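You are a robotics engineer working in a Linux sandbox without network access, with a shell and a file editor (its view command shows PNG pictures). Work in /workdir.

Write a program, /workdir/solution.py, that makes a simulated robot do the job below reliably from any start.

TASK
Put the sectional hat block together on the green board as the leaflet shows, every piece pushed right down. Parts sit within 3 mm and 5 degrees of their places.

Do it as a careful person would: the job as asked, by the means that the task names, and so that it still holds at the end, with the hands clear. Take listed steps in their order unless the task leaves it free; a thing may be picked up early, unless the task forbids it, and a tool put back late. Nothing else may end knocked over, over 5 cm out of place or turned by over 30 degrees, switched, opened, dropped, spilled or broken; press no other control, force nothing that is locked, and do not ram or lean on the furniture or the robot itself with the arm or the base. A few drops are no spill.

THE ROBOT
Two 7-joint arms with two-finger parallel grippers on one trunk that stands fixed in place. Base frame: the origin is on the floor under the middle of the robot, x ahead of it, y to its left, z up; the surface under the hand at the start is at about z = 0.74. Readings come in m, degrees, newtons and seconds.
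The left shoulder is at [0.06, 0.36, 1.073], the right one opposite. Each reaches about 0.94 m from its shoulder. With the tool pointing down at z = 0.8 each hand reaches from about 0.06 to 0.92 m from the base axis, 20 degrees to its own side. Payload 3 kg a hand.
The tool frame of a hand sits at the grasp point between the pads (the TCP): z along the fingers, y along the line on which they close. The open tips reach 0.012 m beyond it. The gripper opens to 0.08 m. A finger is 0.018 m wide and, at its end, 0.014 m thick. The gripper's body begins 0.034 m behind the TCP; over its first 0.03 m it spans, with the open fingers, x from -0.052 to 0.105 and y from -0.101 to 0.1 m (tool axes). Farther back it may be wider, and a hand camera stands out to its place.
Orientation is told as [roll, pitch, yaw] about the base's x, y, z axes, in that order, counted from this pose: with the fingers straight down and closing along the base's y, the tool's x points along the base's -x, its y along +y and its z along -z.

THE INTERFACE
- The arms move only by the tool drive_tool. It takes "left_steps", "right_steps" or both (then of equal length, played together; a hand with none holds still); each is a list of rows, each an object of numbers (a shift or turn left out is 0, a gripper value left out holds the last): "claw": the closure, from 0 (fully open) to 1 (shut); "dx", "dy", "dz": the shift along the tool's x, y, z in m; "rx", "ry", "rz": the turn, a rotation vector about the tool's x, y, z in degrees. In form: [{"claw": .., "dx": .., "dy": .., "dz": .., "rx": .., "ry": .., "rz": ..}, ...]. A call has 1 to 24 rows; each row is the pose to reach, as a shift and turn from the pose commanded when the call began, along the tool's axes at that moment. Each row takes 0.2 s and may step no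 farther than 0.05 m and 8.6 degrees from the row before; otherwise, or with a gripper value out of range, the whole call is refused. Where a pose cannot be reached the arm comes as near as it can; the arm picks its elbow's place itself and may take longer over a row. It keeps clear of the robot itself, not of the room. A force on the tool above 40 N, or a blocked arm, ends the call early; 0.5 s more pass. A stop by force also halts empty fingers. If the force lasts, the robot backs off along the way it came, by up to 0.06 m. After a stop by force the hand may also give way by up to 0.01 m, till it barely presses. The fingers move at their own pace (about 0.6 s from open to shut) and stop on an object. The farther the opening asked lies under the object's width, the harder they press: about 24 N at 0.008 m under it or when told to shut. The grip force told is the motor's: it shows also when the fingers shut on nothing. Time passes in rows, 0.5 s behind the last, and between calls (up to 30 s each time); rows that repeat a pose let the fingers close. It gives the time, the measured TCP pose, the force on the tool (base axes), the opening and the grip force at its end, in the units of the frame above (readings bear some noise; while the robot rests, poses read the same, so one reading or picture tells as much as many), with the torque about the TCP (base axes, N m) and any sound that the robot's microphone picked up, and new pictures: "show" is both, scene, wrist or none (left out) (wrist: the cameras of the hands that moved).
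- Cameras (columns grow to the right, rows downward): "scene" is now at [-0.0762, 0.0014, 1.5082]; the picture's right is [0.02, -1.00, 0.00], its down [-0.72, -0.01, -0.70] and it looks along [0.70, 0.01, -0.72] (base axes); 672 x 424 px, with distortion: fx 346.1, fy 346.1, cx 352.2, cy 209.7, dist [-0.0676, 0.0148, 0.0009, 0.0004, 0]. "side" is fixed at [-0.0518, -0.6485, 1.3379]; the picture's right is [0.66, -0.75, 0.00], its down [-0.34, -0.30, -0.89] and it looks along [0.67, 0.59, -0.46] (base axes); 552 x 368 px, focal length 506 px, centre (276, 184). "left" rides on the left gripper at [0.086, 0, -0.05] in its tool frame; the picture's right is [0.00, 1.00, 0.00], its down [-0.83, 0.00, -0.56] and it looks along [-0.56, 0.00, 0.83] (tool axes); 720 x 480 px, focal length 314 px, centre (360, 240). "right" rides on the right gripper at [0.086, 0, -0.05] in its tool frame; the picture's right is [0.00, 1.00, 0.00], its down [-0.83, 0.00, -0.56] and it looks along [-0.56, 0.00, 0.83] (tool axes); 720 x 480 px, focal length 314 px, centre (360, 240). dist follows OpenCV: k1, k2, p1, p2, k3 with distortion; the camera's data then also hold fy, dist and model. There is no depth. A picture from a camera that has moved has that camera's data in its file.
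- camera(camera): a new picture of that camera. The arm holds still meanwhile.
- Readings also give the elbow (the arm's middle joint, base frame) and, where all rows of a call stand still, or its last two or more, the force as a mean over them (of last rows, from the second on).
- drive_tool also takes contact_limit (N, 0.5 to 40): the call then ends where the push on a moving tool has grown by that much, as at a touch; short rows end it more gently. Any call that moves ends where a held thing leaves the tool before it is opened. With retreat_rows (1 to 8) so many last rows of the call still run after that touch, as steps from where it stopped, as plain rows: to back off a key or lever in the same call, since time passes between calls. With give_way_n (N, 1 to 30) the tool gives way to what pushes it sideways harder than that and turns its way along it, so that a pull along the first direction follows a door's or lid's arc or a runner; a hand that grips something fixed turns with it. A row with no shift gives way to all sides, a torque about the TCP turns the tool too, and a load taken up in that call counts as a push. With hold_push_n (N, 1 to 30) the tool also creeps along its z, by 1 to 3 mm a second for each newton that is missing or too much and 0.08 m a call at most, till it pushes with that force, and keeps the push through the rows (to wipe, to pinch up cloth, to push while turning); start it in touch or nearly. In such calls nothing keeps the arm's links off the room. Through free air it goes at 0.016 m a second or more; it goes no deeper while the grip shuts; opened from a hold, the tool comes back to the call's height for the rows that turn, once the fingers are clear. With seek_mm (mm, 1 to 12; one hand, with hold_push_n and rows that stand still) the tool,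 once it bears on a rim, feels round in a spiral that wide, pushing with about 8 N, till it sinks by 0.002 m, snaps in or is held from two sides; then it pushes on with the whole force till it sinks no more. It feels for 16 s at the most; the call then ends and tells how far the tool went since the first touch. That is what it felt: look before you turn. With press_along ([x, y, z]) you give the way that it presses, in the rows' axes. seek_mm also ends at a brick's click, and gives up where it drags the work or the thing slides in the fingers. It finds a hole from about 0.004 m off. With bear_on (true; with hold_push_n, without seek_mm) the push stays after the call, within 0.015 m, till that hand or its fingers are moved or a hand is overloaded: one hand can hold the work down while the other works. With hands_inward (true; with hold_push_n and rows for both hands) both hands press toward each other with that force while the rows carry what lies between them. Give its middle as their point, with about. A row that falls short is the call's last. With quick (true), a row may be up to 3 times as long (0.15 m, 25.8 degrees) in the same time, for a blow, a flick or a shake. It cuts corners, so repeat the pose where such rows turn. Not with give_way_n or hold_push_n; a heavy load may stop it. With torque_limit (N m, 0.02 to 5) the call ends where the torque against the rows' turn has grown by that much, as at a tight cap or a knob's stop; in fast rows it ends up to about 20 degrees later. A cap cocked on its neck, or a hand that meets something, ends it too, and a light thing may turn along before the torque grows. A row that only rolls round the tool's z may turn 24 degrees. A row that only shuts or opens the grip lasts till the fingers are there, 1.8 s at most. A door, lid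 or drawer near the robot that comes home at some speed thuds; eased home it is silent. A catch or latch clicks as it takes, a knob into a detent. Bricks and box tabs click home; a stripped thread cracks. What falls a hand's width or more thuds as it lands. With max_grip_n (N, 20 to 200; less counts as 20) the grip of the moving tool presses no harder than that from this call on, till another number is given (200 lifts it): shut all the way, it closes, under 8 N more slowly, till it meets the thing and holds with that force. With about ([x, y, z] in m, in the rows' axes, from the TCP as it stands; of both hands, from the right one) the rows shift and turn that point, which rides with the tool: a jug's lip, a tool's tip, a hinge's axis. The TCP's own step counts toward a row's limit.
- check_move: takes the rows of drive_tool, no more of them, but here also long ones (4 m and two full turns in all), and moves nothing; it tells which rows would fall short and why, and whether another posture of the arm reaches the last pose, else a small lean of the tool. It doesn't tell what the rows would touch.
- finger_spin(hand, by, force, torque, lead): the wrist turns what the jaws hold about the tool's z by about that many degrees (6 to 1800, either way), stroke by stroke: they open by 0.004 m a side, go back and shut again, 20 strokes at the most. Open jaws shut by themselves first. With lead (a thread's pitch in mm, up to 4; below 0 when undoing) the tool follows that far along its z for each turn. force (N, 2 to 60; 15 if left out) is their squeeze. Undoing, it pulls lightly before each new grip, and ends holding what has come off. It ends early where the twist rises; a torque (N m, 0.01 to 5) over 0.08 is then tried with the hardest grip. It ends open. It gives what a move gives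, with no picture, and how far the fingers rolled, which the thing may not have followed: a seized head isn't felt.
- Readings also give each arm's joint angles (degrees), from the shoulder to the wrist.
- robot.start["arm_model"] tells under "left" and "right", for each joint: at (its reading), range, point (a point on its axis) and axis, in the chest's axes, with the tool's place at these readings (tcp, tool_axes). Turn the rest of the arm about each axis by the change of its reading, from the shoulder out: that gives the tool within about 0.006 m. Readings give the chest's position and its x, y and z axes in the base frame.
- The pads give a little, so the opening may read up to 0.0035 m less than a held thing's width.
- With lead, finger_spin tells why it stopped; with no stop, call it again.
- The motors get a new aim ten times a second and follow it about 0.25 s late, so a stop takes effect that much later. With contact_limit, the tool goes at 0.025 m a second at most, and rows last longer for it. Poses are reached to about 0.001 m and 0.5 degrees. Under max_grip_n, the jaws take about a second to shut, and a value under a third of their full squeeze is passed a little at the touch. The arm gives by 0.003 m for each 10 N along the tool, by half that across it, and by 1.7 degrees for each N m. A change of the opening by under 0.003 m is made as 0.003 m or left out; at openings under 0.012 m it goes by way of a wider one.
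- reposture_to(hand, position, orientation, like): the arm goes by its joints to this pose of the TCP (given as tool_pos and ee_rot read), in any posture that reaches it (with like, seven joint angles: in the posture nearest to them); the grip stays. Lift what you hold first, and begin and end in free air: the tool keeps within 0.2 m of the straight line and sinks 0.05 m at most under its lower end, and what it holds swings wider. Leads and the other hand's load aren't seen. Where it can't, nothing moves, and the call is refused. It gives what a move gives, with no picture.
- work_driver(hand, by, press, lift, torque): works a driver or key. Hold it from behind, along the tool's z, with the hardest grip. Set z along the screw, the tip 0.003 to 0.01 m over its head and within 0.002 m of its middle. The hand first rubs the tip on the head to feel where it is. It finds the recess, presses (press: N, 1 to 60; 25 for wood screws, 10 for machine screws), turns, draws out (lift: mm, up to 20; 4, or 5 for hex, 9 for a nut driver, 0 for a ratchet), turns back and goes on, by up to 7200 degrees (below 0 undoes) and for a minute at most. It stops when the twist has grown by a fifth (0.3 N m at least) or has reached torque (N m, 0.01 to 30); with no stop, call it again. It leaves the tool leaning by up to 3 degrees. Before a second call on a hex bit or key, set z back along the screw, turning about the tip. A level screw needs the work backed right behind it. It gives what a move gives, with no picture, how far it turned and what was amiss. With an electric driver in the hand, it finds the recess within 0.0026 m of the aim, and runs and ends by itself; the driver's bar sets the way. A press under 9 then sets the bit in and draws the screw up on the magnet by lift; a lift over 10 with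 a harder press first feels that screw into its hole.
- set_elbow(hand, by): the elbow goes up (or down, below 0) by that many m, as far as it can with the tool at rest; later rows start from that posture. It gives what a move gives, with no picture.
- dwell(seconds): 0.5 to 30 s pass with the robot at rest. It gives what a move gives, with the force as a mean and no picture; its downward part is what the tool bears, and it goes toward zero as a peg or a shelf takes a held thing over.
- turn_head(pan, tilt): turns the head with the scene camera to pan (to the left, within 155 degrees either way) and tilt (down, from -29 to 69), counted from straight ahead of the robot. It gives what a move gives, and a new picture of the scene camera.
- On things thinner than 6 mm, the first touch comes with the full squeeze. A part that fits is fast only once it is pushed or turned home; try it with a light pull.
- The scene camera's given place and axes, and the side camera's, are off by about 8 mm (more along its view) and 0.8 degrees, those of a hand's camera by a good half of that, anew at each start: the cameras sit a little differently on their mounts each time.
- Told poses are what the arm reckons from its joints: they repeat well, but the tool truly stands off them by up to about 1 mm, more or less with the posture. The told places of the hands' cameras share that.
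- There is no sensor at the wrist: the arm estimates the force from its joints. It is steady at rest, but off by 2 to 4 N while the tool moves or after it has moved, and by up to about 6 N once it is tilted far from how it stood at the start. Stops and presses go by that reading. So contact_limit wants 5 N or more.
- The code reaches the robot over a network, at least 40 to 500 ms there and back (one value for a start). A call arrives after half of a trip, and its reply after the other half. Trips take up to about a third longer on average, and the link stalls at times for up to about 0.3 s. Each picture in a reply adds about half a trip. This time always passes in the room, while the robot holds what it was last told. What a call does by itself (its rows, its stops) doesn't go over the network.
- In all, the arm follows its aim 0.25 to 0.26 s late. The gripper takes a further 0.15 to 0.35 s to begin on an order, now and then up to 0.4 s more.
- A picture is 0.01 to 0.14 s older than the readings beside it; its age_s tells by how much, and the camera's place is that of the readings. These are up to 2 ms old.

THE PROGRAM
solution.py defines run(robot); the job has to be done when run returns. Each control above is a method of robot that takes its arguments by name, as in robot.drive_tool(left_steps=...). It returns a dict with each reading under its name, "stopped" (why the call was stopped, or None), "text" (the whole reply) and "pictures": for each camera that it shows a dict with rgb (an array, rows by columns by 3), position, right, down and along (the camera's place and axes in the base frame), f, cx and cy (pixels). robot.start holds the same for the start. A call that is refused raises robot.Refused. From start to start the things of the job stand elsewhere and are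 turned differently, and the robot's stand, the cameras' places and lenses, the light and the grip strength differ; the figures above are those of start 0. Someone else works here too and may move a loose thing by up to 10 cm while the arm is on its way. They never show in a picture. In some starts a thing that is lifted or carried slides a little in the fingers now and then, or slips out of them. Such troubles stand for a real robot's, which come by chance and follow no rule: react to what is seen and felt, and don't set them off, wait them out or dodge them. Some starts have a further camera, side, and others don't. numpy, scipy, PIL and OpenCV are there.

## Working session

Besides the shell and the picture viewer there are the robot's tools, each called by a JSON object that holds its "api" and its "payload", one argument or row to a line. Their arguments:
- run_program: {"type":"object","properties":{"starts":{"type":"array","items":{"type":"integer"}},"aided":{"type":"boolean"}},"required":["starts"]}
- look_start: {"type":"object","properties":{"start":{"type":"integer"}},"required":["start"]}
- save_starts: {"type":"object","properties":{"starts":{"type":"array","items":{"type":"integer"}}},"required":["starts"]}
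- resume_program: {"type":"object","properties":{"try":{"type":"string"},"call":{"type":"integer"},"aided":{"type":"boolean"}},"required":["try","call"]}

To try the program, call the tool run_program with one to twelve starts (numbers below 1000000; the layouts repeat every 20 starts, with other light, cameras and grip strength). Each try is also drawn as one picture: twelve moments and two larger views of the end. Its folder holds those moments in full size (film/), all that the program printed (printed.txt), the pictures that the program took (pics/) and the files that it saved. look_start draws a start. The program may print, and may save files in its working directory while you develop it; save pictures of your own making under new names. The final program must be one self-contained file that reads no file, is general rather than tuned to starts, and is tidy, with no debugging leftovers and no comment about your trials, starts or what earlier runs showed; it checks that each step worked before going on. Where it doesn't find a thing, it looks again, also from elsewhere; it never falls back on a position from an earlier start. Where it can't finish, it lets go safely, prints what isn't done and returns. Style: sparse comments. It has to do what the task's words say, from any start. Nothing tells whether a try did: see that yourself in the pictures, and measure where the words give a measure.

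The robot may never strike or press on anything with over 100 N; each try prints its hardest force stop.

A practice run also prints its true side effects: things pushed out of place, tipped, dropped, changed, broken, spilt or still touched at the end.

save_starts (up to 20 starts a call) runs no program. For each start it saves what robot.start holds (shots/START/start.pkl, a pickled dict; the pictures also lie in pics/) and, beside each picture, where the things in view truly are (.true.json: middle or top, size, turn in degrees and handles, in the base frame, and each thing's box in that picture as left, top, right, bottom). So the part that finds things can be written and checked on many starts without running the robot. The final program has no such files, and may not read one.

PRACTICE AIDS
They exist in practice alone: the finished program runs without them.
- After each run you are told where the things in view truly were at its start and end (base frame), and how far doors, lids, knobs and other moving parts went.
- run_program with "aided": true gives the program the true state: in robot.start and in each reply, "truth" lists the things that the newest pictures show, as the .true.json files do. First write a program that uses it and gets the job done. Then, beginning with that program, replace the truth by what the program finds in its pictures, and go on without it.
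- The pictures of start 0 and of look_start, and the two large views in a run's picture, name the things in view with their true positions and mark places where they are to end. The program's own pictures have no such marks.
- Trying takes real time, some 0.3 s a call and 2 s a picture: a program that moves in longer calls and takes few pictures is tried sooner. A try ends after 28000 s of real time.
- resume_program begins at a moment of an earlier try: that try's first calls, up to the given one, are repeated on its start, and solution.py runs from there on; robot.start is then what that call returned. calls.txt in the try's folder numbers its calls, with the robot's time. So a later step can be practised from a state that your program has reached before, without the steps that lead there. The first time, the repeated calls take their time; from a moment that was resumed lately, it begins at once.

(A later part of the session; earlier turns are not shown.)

```bash
cd /workdir; ls; wc -l src/*.py *.py; cat src/a_geom.py src/b_shapes.py
```

```text
aid.py
ba.py
build.sh
cal0.pkl
dbg.py
dev.py
exp1.py
exp2.py
exp3.py
exp4.py
exp5.py
exp6.py
explib.py
fitm.py
joints.txt
mont.py
pics
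rect.py
runs
shots
show.py
solution.py
src
start0
t2.py
t3.py
t4.py
t5.py
t_board.py
t_plan.py
tmp
    86 src/a_geom.py
   132 src/b_shapes.py
   113 src/c_view.py
   108 src/d_fit.py
   193 src/f_arm.py
    83 src/g_plan.py
   216 src/h_job.py
    39 aid.py
    69 ba.py
    51 dbg.py
    27 dev.py
    65 exp1.py
    29 exp2.py
    44 exp3.py
    23 exp4.py
    21 exp5.py
     4 exp6.py
    40 explib.py
    86 fitm.py
    12 mont.py
    17 rect.py
     5 show.py
  1027 solution.py
    20 t2.py
     9 t3.py
    13 t4.py
    17 t5.py
    14 t_board.py
    25 t_plan.py
  2588 total
"""Builds the sectional hat block on its board with two arms and their hand cameras."""
from collections import namedtuple
from itertools import permutations, product

import cv2
import numpy as np
from scipy.ndimage import gaussian_filter1d
from scipy.optimize import least_squares
from scipy.spatial import ConvexHull
from scipy.spatial.transform import Rotation

TABLE_Z = 0.74
BOARD_SIZE = (0.245, 0.27, 0.018)
CROWN_AXES = (0.074, 0.088)
BRIM_AXES = (0.117, 0.131)
CROWN_HEIGHT = 0.075
BRIM_HEIGHT = 0.024
TOOL_DOWN = np.diag([-1.0, 1.0, -1.0, 1.0])


# Rigid poses are 4 x 4 matrices; lengths are in m and angles in degrees.

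def shift(x=0.0, y=0.0, z=0.0):
    pose = np.eye(4)
    pose[:3, 3] = x, y, z
    return pose


def turn(x=0.0, y=0.0, z=0.0):
    pose = np.eye(4)
    pose[:3, :3] = Rotation.from_rotvec([x, y, z], degrees=True).as_matrix()
    return pose


def twist(six):
    return shift(*six[:3]) @ turn(*six[3:])


def untwist(pose):
    return np.r_[pose[:3, 3], Rotation.from_matrix(pose[:3, :3]).as_rotvec(degrees=True)]


def inverse(pose):
    return np.linalg.inv(pose)


def stance(yaw=0.0, pitch=0.0, roll=0.0):
    """Tool orientation; a positive pitch raises the hand camera."""
    return turn(z=yaw) @ turn(y=pitch) @ turn(x=roll) @ TOOL_DOWN


def apply(pose, points):
    return np.asarray(points) @ pose[:3, :3].T + pose[:3, 3]


def flat_pose(x, y, z, yaw):
    return shift(x, y, z) @ turn(z=yaw)


def yaw_of(pose):
    return np.degrees(np.arctan2(pose[1, 0] - pose[0, 1], pose[0, 0] + pose[1, 1]))


def tilt_of(pose):
    return np.degrees(np.arccos(np.clip(pose[2, 2], -1, 1)))


def wrap(angle, period=360.0):
    return (angle + period / 2) % period - period / 2


def unit(vectors):
    return vectors / (np.linalg.norm(vectors, axis=-1, keepdims=True) + 1e-12)


def dots(a, b):
    return (a * b).sum(-1)


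def box_corners(xs, ys, zs):
    return np.array(list(product(xs, ys, zs)), float)


def hull_planes(points):
    return np.unique(ConvexHull(points).equations.round(5), axis=0)


# A place to grip from above: its point, the direction of closing and the reach of the tips.
Pinch = namedtuple("Pinch", "x y angle width depth cost")


class Shape:
    """A kind of piece, as a stack of outlines. Its x points outward from the board's middle,
    and its origin lies under the middle of its bounding box."""

    def __init__(self, name, rings, wood, seats, pinches, drop, holes=(), parts=None):
        rings = np.array(rings, float)
        self.name, self.wood, self.seats, self.drop = name, wood, seats, drop
        self.radius = (rings[..., 0].max() + rings[..., 0].min()) / 2
        self.rings = rings - [self.radius, 0, 0]
        self.corners = self.rings.reshape(-1, 3)
        self.height = self.corners[:, 2].max()
        self.solids = [hull_planes(self.rings[:, part].reshape(-1, 3)) for part in parts or [slice(None)]]
        self.holes = [(x - self.radius, y) for x, y in holes]
        self.points, self.tangents, self.faces = self.sample_edges()
        self.grasps, self.widths, self.costs = map(np.array, zip(*self.list_grasps(pinches)))

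    def list_grasps(self, pinches):
        """Tool poses in the piece's frame, each with the width gripped and a cost."""
        for pinch, flip, pitch in product(pinches, (-90, 90), range(-36, 37, 6)):
            tool = stance(pinch.angle + flip, pitch)
            along, across = tool[:3, 2], tool[:3, 0]
            tip = [pinch.x - self.radius, pinch.y, self.height - pinch.depth + 0.009 * abs(across[2])]
            tcp = tip - 0.012 * along + min(pinch.depth / 2, 0.01) * along * [1, 1, 0]
            yield shift(*tcp) @ tool, pinch.width, pinch.cost + (pitch / 18) ** 2

    def sample_edges(self, spacing=0.003):
        """Points along all edges, with the edge's direction and the normals of its two faces."""
        ring, ahead = self.rings, np.roll(self.rings, -1, 1)
        walls = unit(np.cross(ahead[1:] - ring[:-1], ring[1:] - ahead[:-1]))
        cap = np.tile([0.0, 0.0, 1.0], (1, ring.shape[1], 1))
        faces = np.concatenate([-cap, walls, cap])
        groups = [(ring, ahead, faces[:-1], faces[1:]), (ring[:-1], ring[1:], walls, np.roll(walls, 1, 1))]
        samples = []
        for group in groups:
            for a, b, first, second in zip(*(g.reshape(-1, 3) for g in group)):
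                count = max(1, int(np.linalg.norm(b - a) / spacing))
                samples += [(a + (b - a) * (i + 0.5) / count, unit(b - a), first, second) for i in range(count)]
        for (x, y), t in product(self.holes, np.linspace(0, 2 * np.pi, 12, endpoint=False)):
            out = np.array([np.cos(t), np.sin(t), 0])
            samples.append(([x, y, self.height] + HOLE_RADIUS * out, np.cross(out, [0, 0, 1]), [0, 0, 1], -out))
        samples = np.array(samples, float)
        return samples[:, 0], samples[:, 1], samples[:, 2:]

    def visible(self, eye):
        """Indices of the edge points that an eye (in the piece's frame) sees as outline or crease."""
        facing = dots((eye - self.points)[:, None], self.faces) > 0
        crease = dots(self.faces[:, 0], self.faces[:, 1]) < 0.7
        index = np.nonzero((facing[:, 0] != facing[:, 1]) | (facing.all(1) & crease))[0]
        if len(self.solids) > 1:
            outside = self.points[index] + 0.002 * self.faces[index].sum(1)
            index = index[~hidden(eye, outside, [(planes, np.eye(4)) for planes in self.solids])]
        return index


def brim_rings(inner, outer, bevel=0.0):
    levels = [(0, bevel), (bevel, 0), (BRIM_HEIGHT - bevel, 0), (BRIM_HEIGHT, bevel)][::1 if bevel else 3]
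    return [[(x, y, z) for x, y in arc(outer[0] - inset, outer[1] - inset, 0.774 - 10 * inset, 13)
             + arc(inner[0] + inset, inner[1] + inset, 0.774 - 10 * inset, 13)[::-1]] for z, inset in levels]


def crown_rings(axes, outline, shoulder=0.014):
    """Outlines of a cut from the crown, whose top edge is rounded; outline(a, b, z) gives one."""
    levels = [(0, 0)] + [(CROWN_HEIGHT - shoulder * (1 - np.sin(t)), shoulder * (1 - np.cos(t)))
                         for t in np.linspace(0, np.pi / 2, 5)]
    return [[(x, y, z) for x, y in outline(axes[0] - inset, axes[1] - inset, z)] for z, inset in levels]


def arc(a, b, half_angle, count):
    return [(a * np.cos(t), b * np.sin(t)) for t in np.linspace(-half_angle, half_angle, count)]


def end_outline(a, b, _):
    return arc(a, b, np.arccos(0.03 / a), 17)


def side_outline(a, b, z):
    inner = 0.0185 + 0.006 * z / CROWN_HEIGHT
    return [(inner, -0.0229)] + arc(a, b, np.arcsin(0.0229 / b), 5) + [(inner, 0.0229)]


def slip_outline(a, b, _):
    return [(x, side * b * np.sqrt(1 - (x / a) ** 2))
            for x, side in ((0.0235, -1), (0.0295, -1), (0.0295, 1), (0.0235, 1))]


def wedge_rings():
    return [[(x, -0.0228, z), (x, 0.0228, z), (-x, 0.0228, z), (-x, -0.0228, z)]
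            for x, z in ((0.018, 0), (0.024, CROWN_HEIGHT))]


def brim_pinches(a, b):
    return [Pinch(a * np.cos(t), b * np.sin(t), np.degrees(np.arctan2(a * np.sin(t), b * np.cos(t))),
                  0.041, depth, cost + (t * 0.08 / depth) ** 2)
            for t in np.linspace(-0.5, 0.5, 11) for depth, cost in ((0.02, 0), (0.015, 0.5), (0.011, 1.5))]


END_PINCHES = [Pinch(0.059, 0, 0, 0.058, depth, cost) for depth, cost in ((0.035, 0), (0.03, 0.3), (0.025, 1))]
SIDE_PINCHES = [Pinch(0.048, 0, 0, 0.052, depth, cost) for depth, cost in ((0.035, 0), (0.03, 0.3), (0.025, 1))]
SIDE_PINCHES += [Pinch(0.046, 0, 90, 0.0456, depth, 4) for depth in (0.025, 0.008)]
WEDGE_PINCHES = [Pinch(0, 0, 90, 0.0456, depth, 0) for depth in (0.03, 0.01)] + [Pinch(0, 0, 0, 0.047, 0.02, 3)]
SLIP_PINCHES = [Pinch(0.0265, y, 0, 0.006, 0.011, 50 * abs(y)) for y in (-0.03, -0.015, 0, 0.015, 0.03)]

HOLE_RADIUS = 0.006
BRIM_PARTS = [list(range(i, i + 4)) + list(range(22 - i, 26 - i)) for i in (0, 3, 6, 9)]
LONG_BRIM = Shape("long brim piece", brim_rings((0.076, 0.09), BRIM_AXES, 0.001), "light", (0, 180),
                  brim_pinches(0.0965, 0.1105), 0.013, [(0.0885, -0.042), (0.0885, 0.042)], BRIM_PARTS)
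SHORT_BRIM = Shape("short brim piece", brim_rings((0.09, 0.076), BRIM_AXES[::-1]), "dark", (-90, 90),
                   brim_pinches(0.1105, 0.0965), 0.013, [(0.1015, -0.0365), (0.1015, 0.0365)], BRIM_PARTS)
END = Shape("crown end piece", crown_rings(CROWN_AXES[::-1], end_outline), "light", (90, -90), END_PINCHES, 0.006)
SIDE = Shape("crown side piece", crown_rings(CROWN_AXES, side_outline), "light", (0, 180), SIDE_PINCHES, 0.0095)
WEDGE = Shape("crown wedge", wedge_rings(), "dark", (0,), WEDGE_PINCHES, 0.013)
SLIP = Shape("sizing slip", crown_rings(CROWN_AXES[::-1], slip_outline), "red", (90, -90), SLIP_PINCHES, 0.014)
LEAFLET_ORDER = (LONG_BRIM, SHORT_BRIM, END, SIDE, WEDGE, SLIP)
PEGS = [(sx * x, sy * y, height) for sx, sy in product((-1, 1), repeat=2) for x, y, height in
        ((0.0885, 0.042, 0.02), (0.0365, 0.1015, 0.02), (0.028, 0.054, 0.012), (0.048, 0, 0.012))]


class Piece:
    def __init__(self, shape, pose, seat=None):
        self.shape, self.pose, self.seat = shape, pose, seat

    def solids(self):
        return [(planes, self.pose) for planes in self.shape.solids]


def seat_pose(board, shape, seat):
    return board @ turn(z=seat) @ shift(shape.radius)
```

```bash
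cd /workdir; cat src/c_view.py src/d_fit.py
```

```text
class View:
    """One picture with its camera; pose is the told one until a mount correction is put on."""

    def __init__(self, picture, mount=None):
        self.rgb = picture["rgb"].astype(np.float32)
        u, _, vt = np.linalg.svd(np.column_stack([picture[k] for k in ("right", "down", "along")]))
        self.told = shift(*picture["position"])
        self.told[:3, :3] = u @ vt
        self.pose = self.told if mount is None else self.told @ mount
        self.focal = np.array([picture["f"], picture.get("fy", picture["f"])])
        self.centre = np.array([picture["cx"], picture["cy"]]) - 0.5
        self.radial = picture.get("dist", (0.0, 0.0))[:2]
        self.tool = None
        self.solids = []

    def project(self, points, pose=None):
        pose = self.pose if pose is None else pose
        local = (points - pose[:3, 3]) @ pose[:3, :3]
        ray = np.clip(local[..., :2] / np.maximum(local[..., 2:], 1e-3), -3, 3)
        r2 = (ray ** 2).sum(-1, keepdims=True)
        return ray * (1 + self.radial[0] * r2 + self.radial[1] * r2 ** 2) * self.focal + self.centre

    def sample(self, image, pixels):
        pixels = pixels.astype(np.float32)
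        return cv2.remap(image, pixels[..., 0], pixels[..., 1], cv2.INTER_LINEAR, borderMode=cv2.BORDER_REPLICATE)

    def contains(self, pixels, margin=4):
        return ((pixels > margin) & (pixels < np.array(self.rgb.shape[1::-1]) - 1 - margin)).all(-1)

    def profiles(self, pixels, normals, steps):
        """Colours along each normal, averaged over a short stretch of the edge."""
        along = np.stack([normals[:, 1], -normals[:, 0]], 1)[:, None]
        line = pixels[:, None] + steps[None, :, None] * normals[:, None]
        return sum(self.sample(self.rgb, line + k * along) for k in (-1.5, 0, 1.5)) / 3


def plane_grid(low, high, z, step):
    xs, ys = (np.arange(low[i], high[i], step) for i in (0, 1))
    return np.stack(np.meshgrid(xs, ys, [z], indexing="ij"), -1)[:, :, 0]


def best_peaks(response, steps, reach):
    """Per row, the place and height of the best local peak, near ones preferred."""
    left, mid, right = response[:, :-2], response[:, 1:-1], response[:, 2:]
    away = np.abs(steps[1:-1]) / np.reshape(reach, (-1, 1))
    merit = np.where((mid > left) & (mid >= right) & (away <= 1), mid * (1 - 0.6 * away ** 2), 0)
    rows, k = np.arange(len(mid)), merit.argmax(1)
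    a, b, c = left[rows, k], mid[rows, k], right[rows, k]
    fine = np.clip((a - c) / (2 * (a - 2 * b + c) - 1e-9), -0.5, 0.5)
    return steps[k + 1] + fine * (steps[1] - steps[0]), np.where(merit[rows, k] > 0, b, 0)


def image_normals(view, points, tangents):
    pixels = view.project(points)
    along = unit(view.project(points + 1e-3 * tangents) - pixels)
    return pixels, np.stack([-along[:, 1], along[:, 0]], 1)


def board_lines():
    """Points and directions on the white outline that is painted on the board."""
    points, tangents = [], []
    t = np.linspace(0, 2 * np.pi, 120, endpoint=False)
    for a, b in (CROWN_AXES, BRIM_AXES):
        points.append(np.c_[a * np.cos(t), b * np.sin(t)])
        tangents.append(np.c_[-a * np.sin(t), b * np.cos(t)])
    strokes = [((-0.06, y), (0.06, y), 20) for y in (-0.03, -0.023, 0.023, 0.03)]
    strokes += [((x, -0.017), (x, 0.017), 8) for x in (-0.018, 0.018)]
    for corner in np.array(list(product((-1, 1), repeat=2))) / np.sqrt(2):
        strokes.append((corner * np.add(CROWN_AXES, 0.005), corner * np.add(BRIM_AXES, -0.005), 8))
    for start, end, count in strokes:
        points.append(np.linspace(start, end, count))
        tangents.append(np.tile(np.subtract(end, start), (count, 1)))
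    return tuple(np.pad(a, ((0, 0), (0, 1))) for a in (np.vstack(points), unit(np.vstack(tangents))))


LINE_POINTS, LINE_TANGENTS = board_lines()


def search_board(view, low, high, step=0.002):
    """Coarse pose of the board in one picture, and how well its white lines match there."""
    grid = plane_grid(np.subtract(low, 0.14), np.add(high, 0.14), TABLE_Z + BOARD_SIZE[2], step)
    pixels = view.project(grid)
    grey = np.log(view.sample(view.rgb.mean(2), pixels) + 20)
    ridge = cv2.morphologyEx(grey, cv2.MORPH_TOPHAT, np.ones((7, 7), np.uint8))
    ridge = cv2.GaussianBlur(np.minimum(ridge, 0.4) * view.contains(pixels), (0, 0), 1.0)
    ridge += np.random.default_rng(0).normal(0, 0.01, ridge.shape).astype(np.float32)
    half = int(0.14 / step)
    best = (-1.0, None)
    for yaw in range(-90, 90, 4):
        stencil = np.zeros((2 * half + 1,) * 2, np.float32)
        cells = (apply(turn(z=yaw), LINE_POINTS)[:, :2] / step).round().astype(int) + half
        stencil[cells[:, 0], cells[:, 1]] = 1
        match = cv2.matchTemplate(ridge, cv2.GaussianBlur(stencil, (0, 0), 1.5), cv2.TM_CCOEFF_NORMED)
        _, score, _, (j, i) = cv2.minMaxLoc(match)
        if score > best[0]:
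            best = (score, flat_pose(*grid[i + half, j + half], yaw))
    return best


def hidden(eye, points, solids):
    """Which points have one of the convex solids (planes, pose) between them and the eye."""
    blocked = np.zeros(len(points), bool)
    for planes, pose in solids:
        back = inverse(pose)
        start, ends = apply(back, eye), apply(back, points)
        gap = planes[:, :3] @ start + planes[:, 3]
        rate = (ends - start) @ planes[:, :3].T
        cut = -gap / np.where(np.abs(rate) < 1e-9, 1e-9, rate)
        enter = np.where(rate < 0, cut, 0).max(1)
        leave = np.where(rate >= 0, cut, 1).min(1)
        blocked |= enter < leave - 0.002 / np.linalg.norm(ends - start, axis=1)
    return blocked


# Model points with the pixels and normals at which they were found, how clearly, and the search width.
Match = namedtuple("Match", "points pixels normals strength width")


def match_marks(view, pose, points, tangents, reach, solids, respond):
    """Searches across each point's line, within reach (m), for the best peak of a response."""
    eye, world = view.pose[:3, 3], apply(pose, points)
    pixels, normals = image_normals(view, world, tangents @ pose[:3, :3].T)
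    seen = np.nonzero(view.contains(pixels))[0]
    seen = seen[~hidden(eye, world[seen], [*solids, *view.solids])]
    if len(seen) < 5:
        return []
    pixels, normals = pixels[seen], normals[seen]
    width = np.clip(reach * view.focal[0] / np.linalg.norm(world[seen] - eye, axis=1), 1.5, 25)
    steps = np.arange(-width.max() - 6, width.max() + 6, 0.5)
    offset, height = best_peaks(respond(view.profiles(pixels, normals, steps)), steps, width)
    return [Match(points[seen], pixels + offset[:, None] * normals, normals, np.clip(height - 0.3, 0, 1), width)]


def ridge_response(colours):
    return -150 * gaussian_filter1d(np.log(colours.mean(2) + 30), 3.2, axis=1, order=2)


def edge_response(colours):
    slope = gaussian_filter1d(colours, 2.0, axis=1, order=1)
    tint = slope - slope.mean(2, keepdims=True)
    return 50 * np.sqrt(slope.mean(2) ** 2 + 2 * (tint ** 2).sum(2)) / (colours.mean((1, 2))[:, None] + 25)


def match_piece(view, shape, pose, reach, solids):
    index = shape.visible(apply(inverse(pose), view.pose[:3, 3]))
    return match_marks(view, pose, shape.points[index], shape.tangents[index], reach, solids, edge_response)


def match_board(view, board, reach, seated=(), solids=()):
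    """Finds the white lines and the edges of the seated pieces; all points are in the board's frame."""
    placed = [Piece(p.shape, seat_pose(board, p.shape, p.seat)) for p in seated]
    solids = [*solids, *(solid for piece in placed for solid in piece.solids())]
    widened = [(planes - [0, 0, 0, 0.003], pose) for planes, pose in solids]
    matches = match_marks(view, board, LINE_POINTS, LINE_TANGENTS, reach, widened, ridge_response)
    for piece in placed:
        matches += [match._replace(points=apply(inverse(board) @ piece.pose, match.points))
                    for match in match_piece(view, piece.shape, piece.pose, reach, solids)]
    return matches


def pose_rows(view, pose, points, normals):
    """How far points move along their image normals per unit of twist in the pose's frame."""
    world = apply(pose, points)
    base = view.project(world)
    slope = np.stack([dots(view.project(world + 1e-5 * pose[:3, i]) - base, normals) for i in range(3)], 1) / 1e-5
    return np.c_[slope, np.cross(points, slope) * np.pi / 180]


def fit(matcher, pose, views, spread, reaches):
    """Draws a pose onto the marks found in the views; spread says how free its six components are.
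    Returns the pose and the share of the marks that the pictures bear out."""
    prior, spread, support = pose, np.asarray(spread, float), 0.0
    for reach in reaches:
        found = [(view, match) for view in views for match in matcher(view, pose, reach)]
        if not found:
            return pose, 0.0
        strength, width = (np.concatenate([match[k] for _, match in found]) for k in (3, 4))
        rows = np.vstack([pose_rows(view, pose, m.points, m.normals) for view, m in found]) * spread
        for _ in range(4):
            errors = np.concatenate([dots(view.project(apply(pose, m.points)) - m.pixels, m.normals) for view, m in found])
            weights = 0.5 * strength / (1 + (errors / np.maximum(0.25 * width, 0.5)) ** 2)
            pull = rows.T @ (weights * errors) + untwist(inverse(prior) @ pose) / spread
            pose = pose @ twist(-spread * np.linalg.solve(rows.T @ (rows * weights[:, None]) + np.eye(6), pull))
        support = np.mean(strength * np.exp(-0.5 * errors ** 2))
    return pose, support


def fit_piece(shape, pose, views, spread, reaches, solids=()):
    return fit(lambda view, at, reach: match_piece(view, shape, at, reach, solids), pose, views, spread, reaches)


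def fit_board(board, views, spread, reaches, seated=(), solids=()):
    return fit(lambda view, at, reach: match_board(view, at, reach, seated, solids), board, views, spread, reaches)


def calibrate(views, board):
    """Fits the camera's mount and the board's pose to several pictures of the empty board."""
    found = []
    for view in views:
        _, seen = search_board(view, board[:2, 3] - 0.035, board[:2, 3] + 0.035)
        seen = seen @ turn(z=180 * round((yaw_of(board) - yaw_of(seen)) / 180))
        seen, _ = fit_board(seen, [view], [0.01, 0.01, 0.01, 1, 1, 3], (0.006, 0.004, 0.002, 0.001))
        found += [(view, match) for match in match_board(view, seen, 0.001)]
    prior = np.r_[np.zeros(6), board[:2, 3], TABLE_Z + BOARD_SIZE[2], yaw_of(board)]
    spread = np.r_[0.004, 0.004, 0.008, [0.5] * 3, 0.1, 0.1, 0.0007, 20.0]
    strength = np.concatenate([match.strength for _, match in found])

    def misfit(x):
        mount, pose = twist(x[:6]), flat_pose(*x[6:])
        return np.concatenate([dots(view.project(apply(pose, m.points), view.told @ mount) - m.pixels, m.normals)
                               for view, m in found])

    def cost(x, scale):
        error = misfit(x)
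        return np.r_[0.2 * strength * error / np.sqrt(1 + np.abs(error) / scale), (x - prior) / spread]

    guess = prior
    for scale in (5.0, 0.7):
        guess = least_squares(cost, guess, args=(scale,), x_scale="jac").x
    return twist(guess[:6]), flat_pose(*guess[6:]), np.mean(strength * (np.abs(misfit(guess)) < 1.5))
```

```bash
cd /workdir; cat src/f_arm.py src/g_plan.py
```

```text
class Trouble(Exception):
    """A step did not work out."""


def finger_corners(opening):
    """Convex parts of both fingers, in the tool frame."""
    parts = []
    for side in (-1, 1):
        inner = opening / 2
        pad = box_corners((-0.009, 0.009), side * (inner + np.array([0, 0.014])), (-0.008, 0.012))
        root = box_corners((-0.0105, 0.0105), side * (inner + np.array([0.006, 0.026])), (-0.034,))
        parts += [pad, np.vstack([pad[pad[:, 2] < 0], root])]
    return parts


def hand_outline():
    """Points on the hand, and for each how it moves along the tool's y as the fingers open."""
    body = []
    for box in (((-0.028, 0.028), (-0.104, 0.104), (-0.1, -0.032)), ((-0.054, -0.028), (-0.07, 0.07), (-0.09, -0.04)),
                ((0.03, 0.107), (-0.02, 0.02), (-0.085, -0.038)), ((-0.06, 0.06), (-0.06, 0.06), (-0.25, -0.1))):
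        spacing = 0.011 if box[2][1] > -0.05 else 0.04
        xs, ys = (np.linspace(a, b, int((b - a) / spacing) + 2) for a, b in box[:2])
        body += [box_corners(xs, ys, box[2][1:]), box_corners(box[0], ys[::2], np.linspace(*box[2], 4)[:-1])]
    finger = np.vstack([box_corners((-0.009, 0, 0.009), (0, 0.007, 0.014), (0.012,))] + [
        box_corners((-0.01, 0.01), (inner, outer), (z,))
        for inner, outer, z in ((0, 0.015, -0.002), (0.002, 0.018, -0.014), (0.004, 0.022, -0.024))])
    points = np.vstack(body + [finger, finger * [1, -1, 1]])
    spread = np.zeros(len(points))
    spread[-2 * len(finger):] = np.repeat([0.5, -0.5], len(finger))
    return points, spread[:, None] * [0, 1, 0]


HAND_POINTS, HAND_SPREAD = hand_outline()


def hand_points(opening):
    return HAND_POINTS + np.asarray(opening)[..., None, None] * HAND_SPREAD


class Arm:
    def __init__(self, robot, side):
        self.robot, self.side = robot, side
        self.sign = 1 if side == "left" else -1
        self.mount = np.eye(4)
        self.board = None
        self.load = None
        self.read(robot.start)
        self.camera = inverse(self.pose) @ View(robot.start["pictures"][side]).told
        self.shoulder = np.add(robot.start["chest position"], robot.start["arm_model"][side]["point"][0])
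        self.rest = shift(0.36, 0.48 * self.sign, 1.02) @ stance()

    def read(self, reply):
        roll, pitch, yaw = reply[self.side + "_ee_rot"]
        self.pose = shift(*reply[self.side + "_tool_pos"]) @ stance(yaw, pitch, roll)
        self.force = np.array(reply[self.side + "_force"])
        self.opening = reply[self.side + "_opening"]
        self.joints = reply[self.side + "_joint angles"]
        self.reply = reply

    def strain(self, poses):
        """A cost that grows as the arm nears its full stretch or the end of its last joint."""
        axis = poses[..., :3, 2]
        back = self.shoulder - poses[..., :3, 3] + 0.207 * axis
        toward = unit(back - dots(back, axis)[..., None] * axis)
        stretch = np.linalg.norm(back - 0.088 * toward, axis=-1)
        spin = np.degrees(np.arctan2(dots(toward, poses[..., :3, 1]), dots(toward, poses[..., :3, 0])))
        spin = np.abs(wrap(spin + 45 * self.sign))
        cost = (np.maximum(stretch - 0.685, 0) / 0.012) ** 2 + (np.maximum(spin - 120, 0) / 16) ** 2
        return np.where((stretch < 0.713) & (stretch > 0.17) & (spin < 152), cost, np.inf)

    def angles(self, pose):
        """Yaw, pitch and roll, with the yaw on the branch that the last joint can reach."""
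        roll, pitch, yaw = Rotation.from_matrix((pose @ TOOL_DOWN)[:3, :3]).as_euler("xyz", degrees=True)
        x, y = pose[:2, 3] - self.shoulder[:2]
        middle = np.degrees(np.arctan2(y, x)) - 45 * self.sign
        return np.array([middle + wrap(yaw - middle), pitch, roll])

    def drive(self, poses, opening=None, **options):
        """Plays the poses as rows; tells whether the call ran through without a stop."""
        back = inverse(self.pose)
        rows = [dict(zip(("dx", "dy", "dz", "rx", "ry", "rz"), untwist(back @ p).tolist())) for p in poses]
        if opening is not None:
            for row in rows:
                row["claw"] = float(np.clip(1 - opening / 0.08, 0, 1))
        self.read(self.robot.drive_tool(**{self.side + "_steps": rows}, **options))
        if self.load and self.opening < min(0.003, self.load.width / 2):
            name, self.load = self.load.piece.shape.name, None
            raise Trouble(f"the {name} slipped out of the fingers")
        return not self.reply["stopped"]

    def line(self, start, goal, step):
        """Poses on the straight way to the goal, with a soft beginning and end."""
        first, last = (np.r_[p[:3, 3], self.angles(p)] for p in (start, goal))
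        change = last - first
        count = int(max(np.linalg.norm(change[:3]) / step, np.linalg.norm(change[3:]) / 7)) + 1
        shares = np.r_[0.4, np.arange(1, count), count - 0.4, count] / count if count > 2 else np.arange(count) + 1.0
        return [shift(*x[:3]) @ stance(*x[3:]) for x in first + shares[:, None] / shares[-1] * change]

    def is_at(self, goal, within=0.005, degrees=2.0):
        error = untwist(inverse(self.pose) @ goal)
        return np.linalg.norm(error[:3]) < within and np.linalg.norm(error[3:]) < degrees

    def move(self, goal, step=0.03, opening=None, **options):
        """Goes straight to the goal; tells whether it arrived."""
        misses = 0
        while misses < 3:
            poses = self.line(self.pose, goal, step)
            if not self.drive(poses[:24], opening, **options):
                return False
            if self.is_at(goal) and len(poses) <= 24:
                return True
            misses += not self.is_at(poses[:24][-1])
        return False

    def go(self, goal, step=0.03, opening=None, **options):
        if not self.move(goal, step, opening, **options):
            raise Trouble(f"the {self.side} hand did not get through: {self.reply['stopped'] or 'out of reach'}")

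    def lift_elbow(self):
        """Long moves let the elbow wander sideways; this brings it back up."""
        x, y, _ = unit((self.pose[:3, 3] - 0.207 * self.pose[:3, 2] - self.shoulder) * [1, 1, 0])
        if abs(np.dot(self.reply[self.side + "_elbow"] - self.shoulder, [-y, x, 0])) > 0.06:
            self.read(self.robot.set_elbow(hand=self.side, by=0.3))

    def is_twisted(self):
        return abs(self.joints[2]) > 55

    def park(self, relief):
        """Goes to the resting place and takes the arm's natural posture there."""
        if not self.is_at(self.rest, 0.02, 10):
            try:
                self.travel(relief, self.rest)
            except Trouble:
                if self.pose[2, 3] < 0.9:
                    raise
        if abs(self.joints[2]) > 20 or not self.is_at(self.rest, 0.02, 10):
            self.read(self.robot.reposture_to(hand=self.side, position=self.rest[:3, 3].tolist(), orientation=[0, 0, 0],
                                              like=[-20, -40, 0, 160, 0, 65, -20]))

    def rise(self, height):
        self.go(shift(z=height) @ self.pose, 0.015)

    def settle(self, goal):
        """Takes out what is left of the tracking error."""
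        for _ in range(3):
            if self.is_at(goal, 0.0004, 0.25):
                break
            self.move(goal)

    def grip(self, opening):
        self.drive([self.pose] * 2, opening)

    def look(self):
        view = View(self.robot.camera(camera=self.side)["pictures"][self.side], self.mount)
        view.tool = view.told @ inverse(self.camera)
        for corners in finger_corners(self.opening):
            grown = corners + 0.0015 * np.sign(corners - corners.mean(0))
            view.solids.append((hull_planes(grown), view.tool))
        return view

    def viewpoint(self, relief, target, distance, yaw, pitch):
        """A free and reachable tool pose, near the wished yaw and pitch, that looks at the target."""
        sight = np.array([-np.sin(np.radians(22)), 0, np.cos(np.radians(22))])
        offsets = np.array(list(product(range(-180, 180, 15), range(-30, 31, 10), (0, 0.05, 0.1))))
        poses = np.array([shift(*target) @ stance(yaw + a, pitch + b)
                          @ shift(*(-(distance + c) * sight - self.camera[:3, 3])) for a, b, c in offsets])
        cost = ((offsets / [30, 12, 0.04]) ** 2).sum(1) + self.strain(poses)
        cost[relief.clearance(poses, hand_points(0.08)) < 0.012] = np.inf
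        return poses[cost.argmin()] if np.isfinite(cost.min()) else None

    def travel(self, relief, goal, opening=None):
        """Goes up as far as it must, across and down, by the lowest way that is free."""
        points = hand_points(0.08 if opening else self.opening)
        if self.load:
            points = np.vstack([points, apply(self.load.held, self.load.piece.shape.points)])
        ways = []
        for pull in (0, 0.05, 0.1, 0.2):
            stops = [self.pose.copy(), goal.copy()]
            if pull:
                stops[1:1] = [shift(x=-pull) @ self.pose, shift(x=-pull) @ goal]
            poses = np.array([self.pose] + [p for a, b in zip(stops, stops[1:]) for p in self.line(a, b, 0.01)])
            level = (poses[:, 2, 3] - relief.clearance(poses, points)).max() + 0.01
            for pose in (*stops, *poses):
                pose[2, 3] = max(pose[2, 3], level)
            blocked = np.isinf(self.strain(poses[1:])).mean()
            ways.append((max(level - goal[2, 3], 0) + 0.3 * pull + blocked, stops))
        stops = min(ways, key=lambda way: way[0])[1]
        for k, stop in enumerate([*stops, goal]):
            if not self.is_at(stop, 0.002, 1.0):
                self.go(stop, 0.03, opening if k else None)
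                self.lift_elbow()


class Relief:
    """Heights of all that stands on the table, widened by a few millimetres."""
    CELL = 0.002
    GRID = plane_grid((0.0, -0.9), (1.2, 0.9), 0.0, CELL)

    def __init__(self, board, pieces=(), fixtures=()):
        ahead, aside, _ = np.moveaxis(self.GRID - board[:3, 3], -1, 0)
        # The leaflets stand behind the board: the left one leans back, the right one forward.
        foot = 0.156 - 0.1 * np.maximum(aside - 0.15, 0)
        rise = np.where((aside < -0.05) & (ahead > 0.19), 1.0, 2 * (ahead - foot))
        self.heights = (TABLE_Z + np.clip(rise, 0, 0.27)).astype(np.float32)
        length, width, thickness = BOARD_SIZE
        blocks = [(box_corners((-length / 2, length / 2), (-width / 2, width / 2), (-thickness, 0)), board)]
        blocks += [(box_corners((x - 0.004, x + 0.004), (y - 0.004, y + 0.004), (0, z)), board) for x, y, z in PEGS]
        for corners, pose in (*blocks, *fixtures):
            self.add(corners, [hull_planes(corners)], pose)
        for piece in pieces:
            self.add(piece.shape.corners, piece.shape.solids, piece.pose)
        self.heights = cv2.dilate(self.heights, cv2.getStructuringElement(cv2.MORPH_ELLIPSE, (5, 5)))

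    def cells(self, points):
        index = ((points[..., :2] - self.GRID[0, 0, :2]) / self.CELL + 0.5).astype(int)
        return np.clip(index, 0, np.array(self.heights.shape) - 1)

    def add(self, corners, solids, pose):
        cells = self.cells(apply(pose, corners))
        window = tuple(slice(a, b + 1) for a, b in zip(cells.min(0), cells.max(0)))
        for planes in solids:
            planes = planes @ inverse(pose)
            slope = np.where(np.abs(planes[:, 2]) < 1e-6, 1e-6, planes[:, 2])
            cut = -(self.GRID[window] @ planes[:, :3].T + planes[:, 3]) / slope
            top, bottom = cut[..., slope > 0].min(-1), cut[..., slope < 0].max(-1)
            self.heights[window] = np.maximum(self.heights[window], np.where(top > bottom, top, 0))

    def clearance(self, poses, points):
        """How far each pose could sink before one of its points touches something."""
        world = points @ poses[..., :3, :3].swapaxes(-1, -2) + poses[..., None, :3, 3]
        cells = self.cells(world)
        return (world[..., 2] - self.heights[cells[..., 0], cells[..., 1]]).min(-1)


# grasp indexes the shape's grasps; seat is None where the piece is only set down on the table.
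Plan = namedtuple("Plan", "cost arm piece grasp goal seat")
Load = namedtuple("Load", "piece held width")
SLIP_LEAN = 20.0


def slip_entry(goal):
    """Poses in which a slip enters its gap edge first, so that it nudges the wedge to the middle."""
    lean = SLIP_LEAN
    way = np.array([(7.0, 81, lean), (7.0, 74.3, lean), (0, 71.8, lean), (-0.5, 69.5, lean / 2), (-0.4, 66, 0), (0, 62, 0)])
    steps = np.array([np.interp(np.arange(0, 5.1, 1 / 3), range(6), column) for column in way.T]).T
    return [goal @ shift(out / 1000 - 0.003, 0, z / 1000) @ turn(y=-angle) @ shift(0.003) for out, z, angle in steps]


def pick_costs(arm, relief, shape, pose):
    """What each grasp costs on a piece that stands at the pose."""
    tools = pose @ shape.grasps
    cost = shape.costs + arm.strain(tools)
    usable = np.isfinite(cost)
    for shove, price in (((0, 0), np.inf), ((0.004, 0), 0.5), ((-0.004, 0), 0.5), ((0, 0.004), 0.5), ((0, -0.004), 0.5)):
        points = hand_points(shape.widths[usable] + 0.012) + (HAND_SPREAD[:, 1:2] == 0) * [*shove, 0]
        cost[usable] += np.where(relief.clearance(tools[usable], points) < 0.001, price, 0)
    return cost


def release_height(relief, tools, width):
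    """How far above its place a piece has to be let go, for the hand to stay clear."""
    return np.maximum(0.001 - relief.clearance(tools, hand_points(width + 0.008)), 0)


def place_costs(arm, relief, shape, goal, drop):
    tools = goal @ shape.grasps
    cost = arm.strain(tools)
    if shape is SLIP:
        leaning = slip_entry(goal)[1] @ shape.grasps
        cost = np.maximum(cost, arm.strain(leaning))
    usable = np.isfinite(cost)
    early = release_height(relief, tools[usable], shape.widths[usable])
    cost[usable] += np.where(early > drop, np.inf, early / 0.005)
    return cost
```

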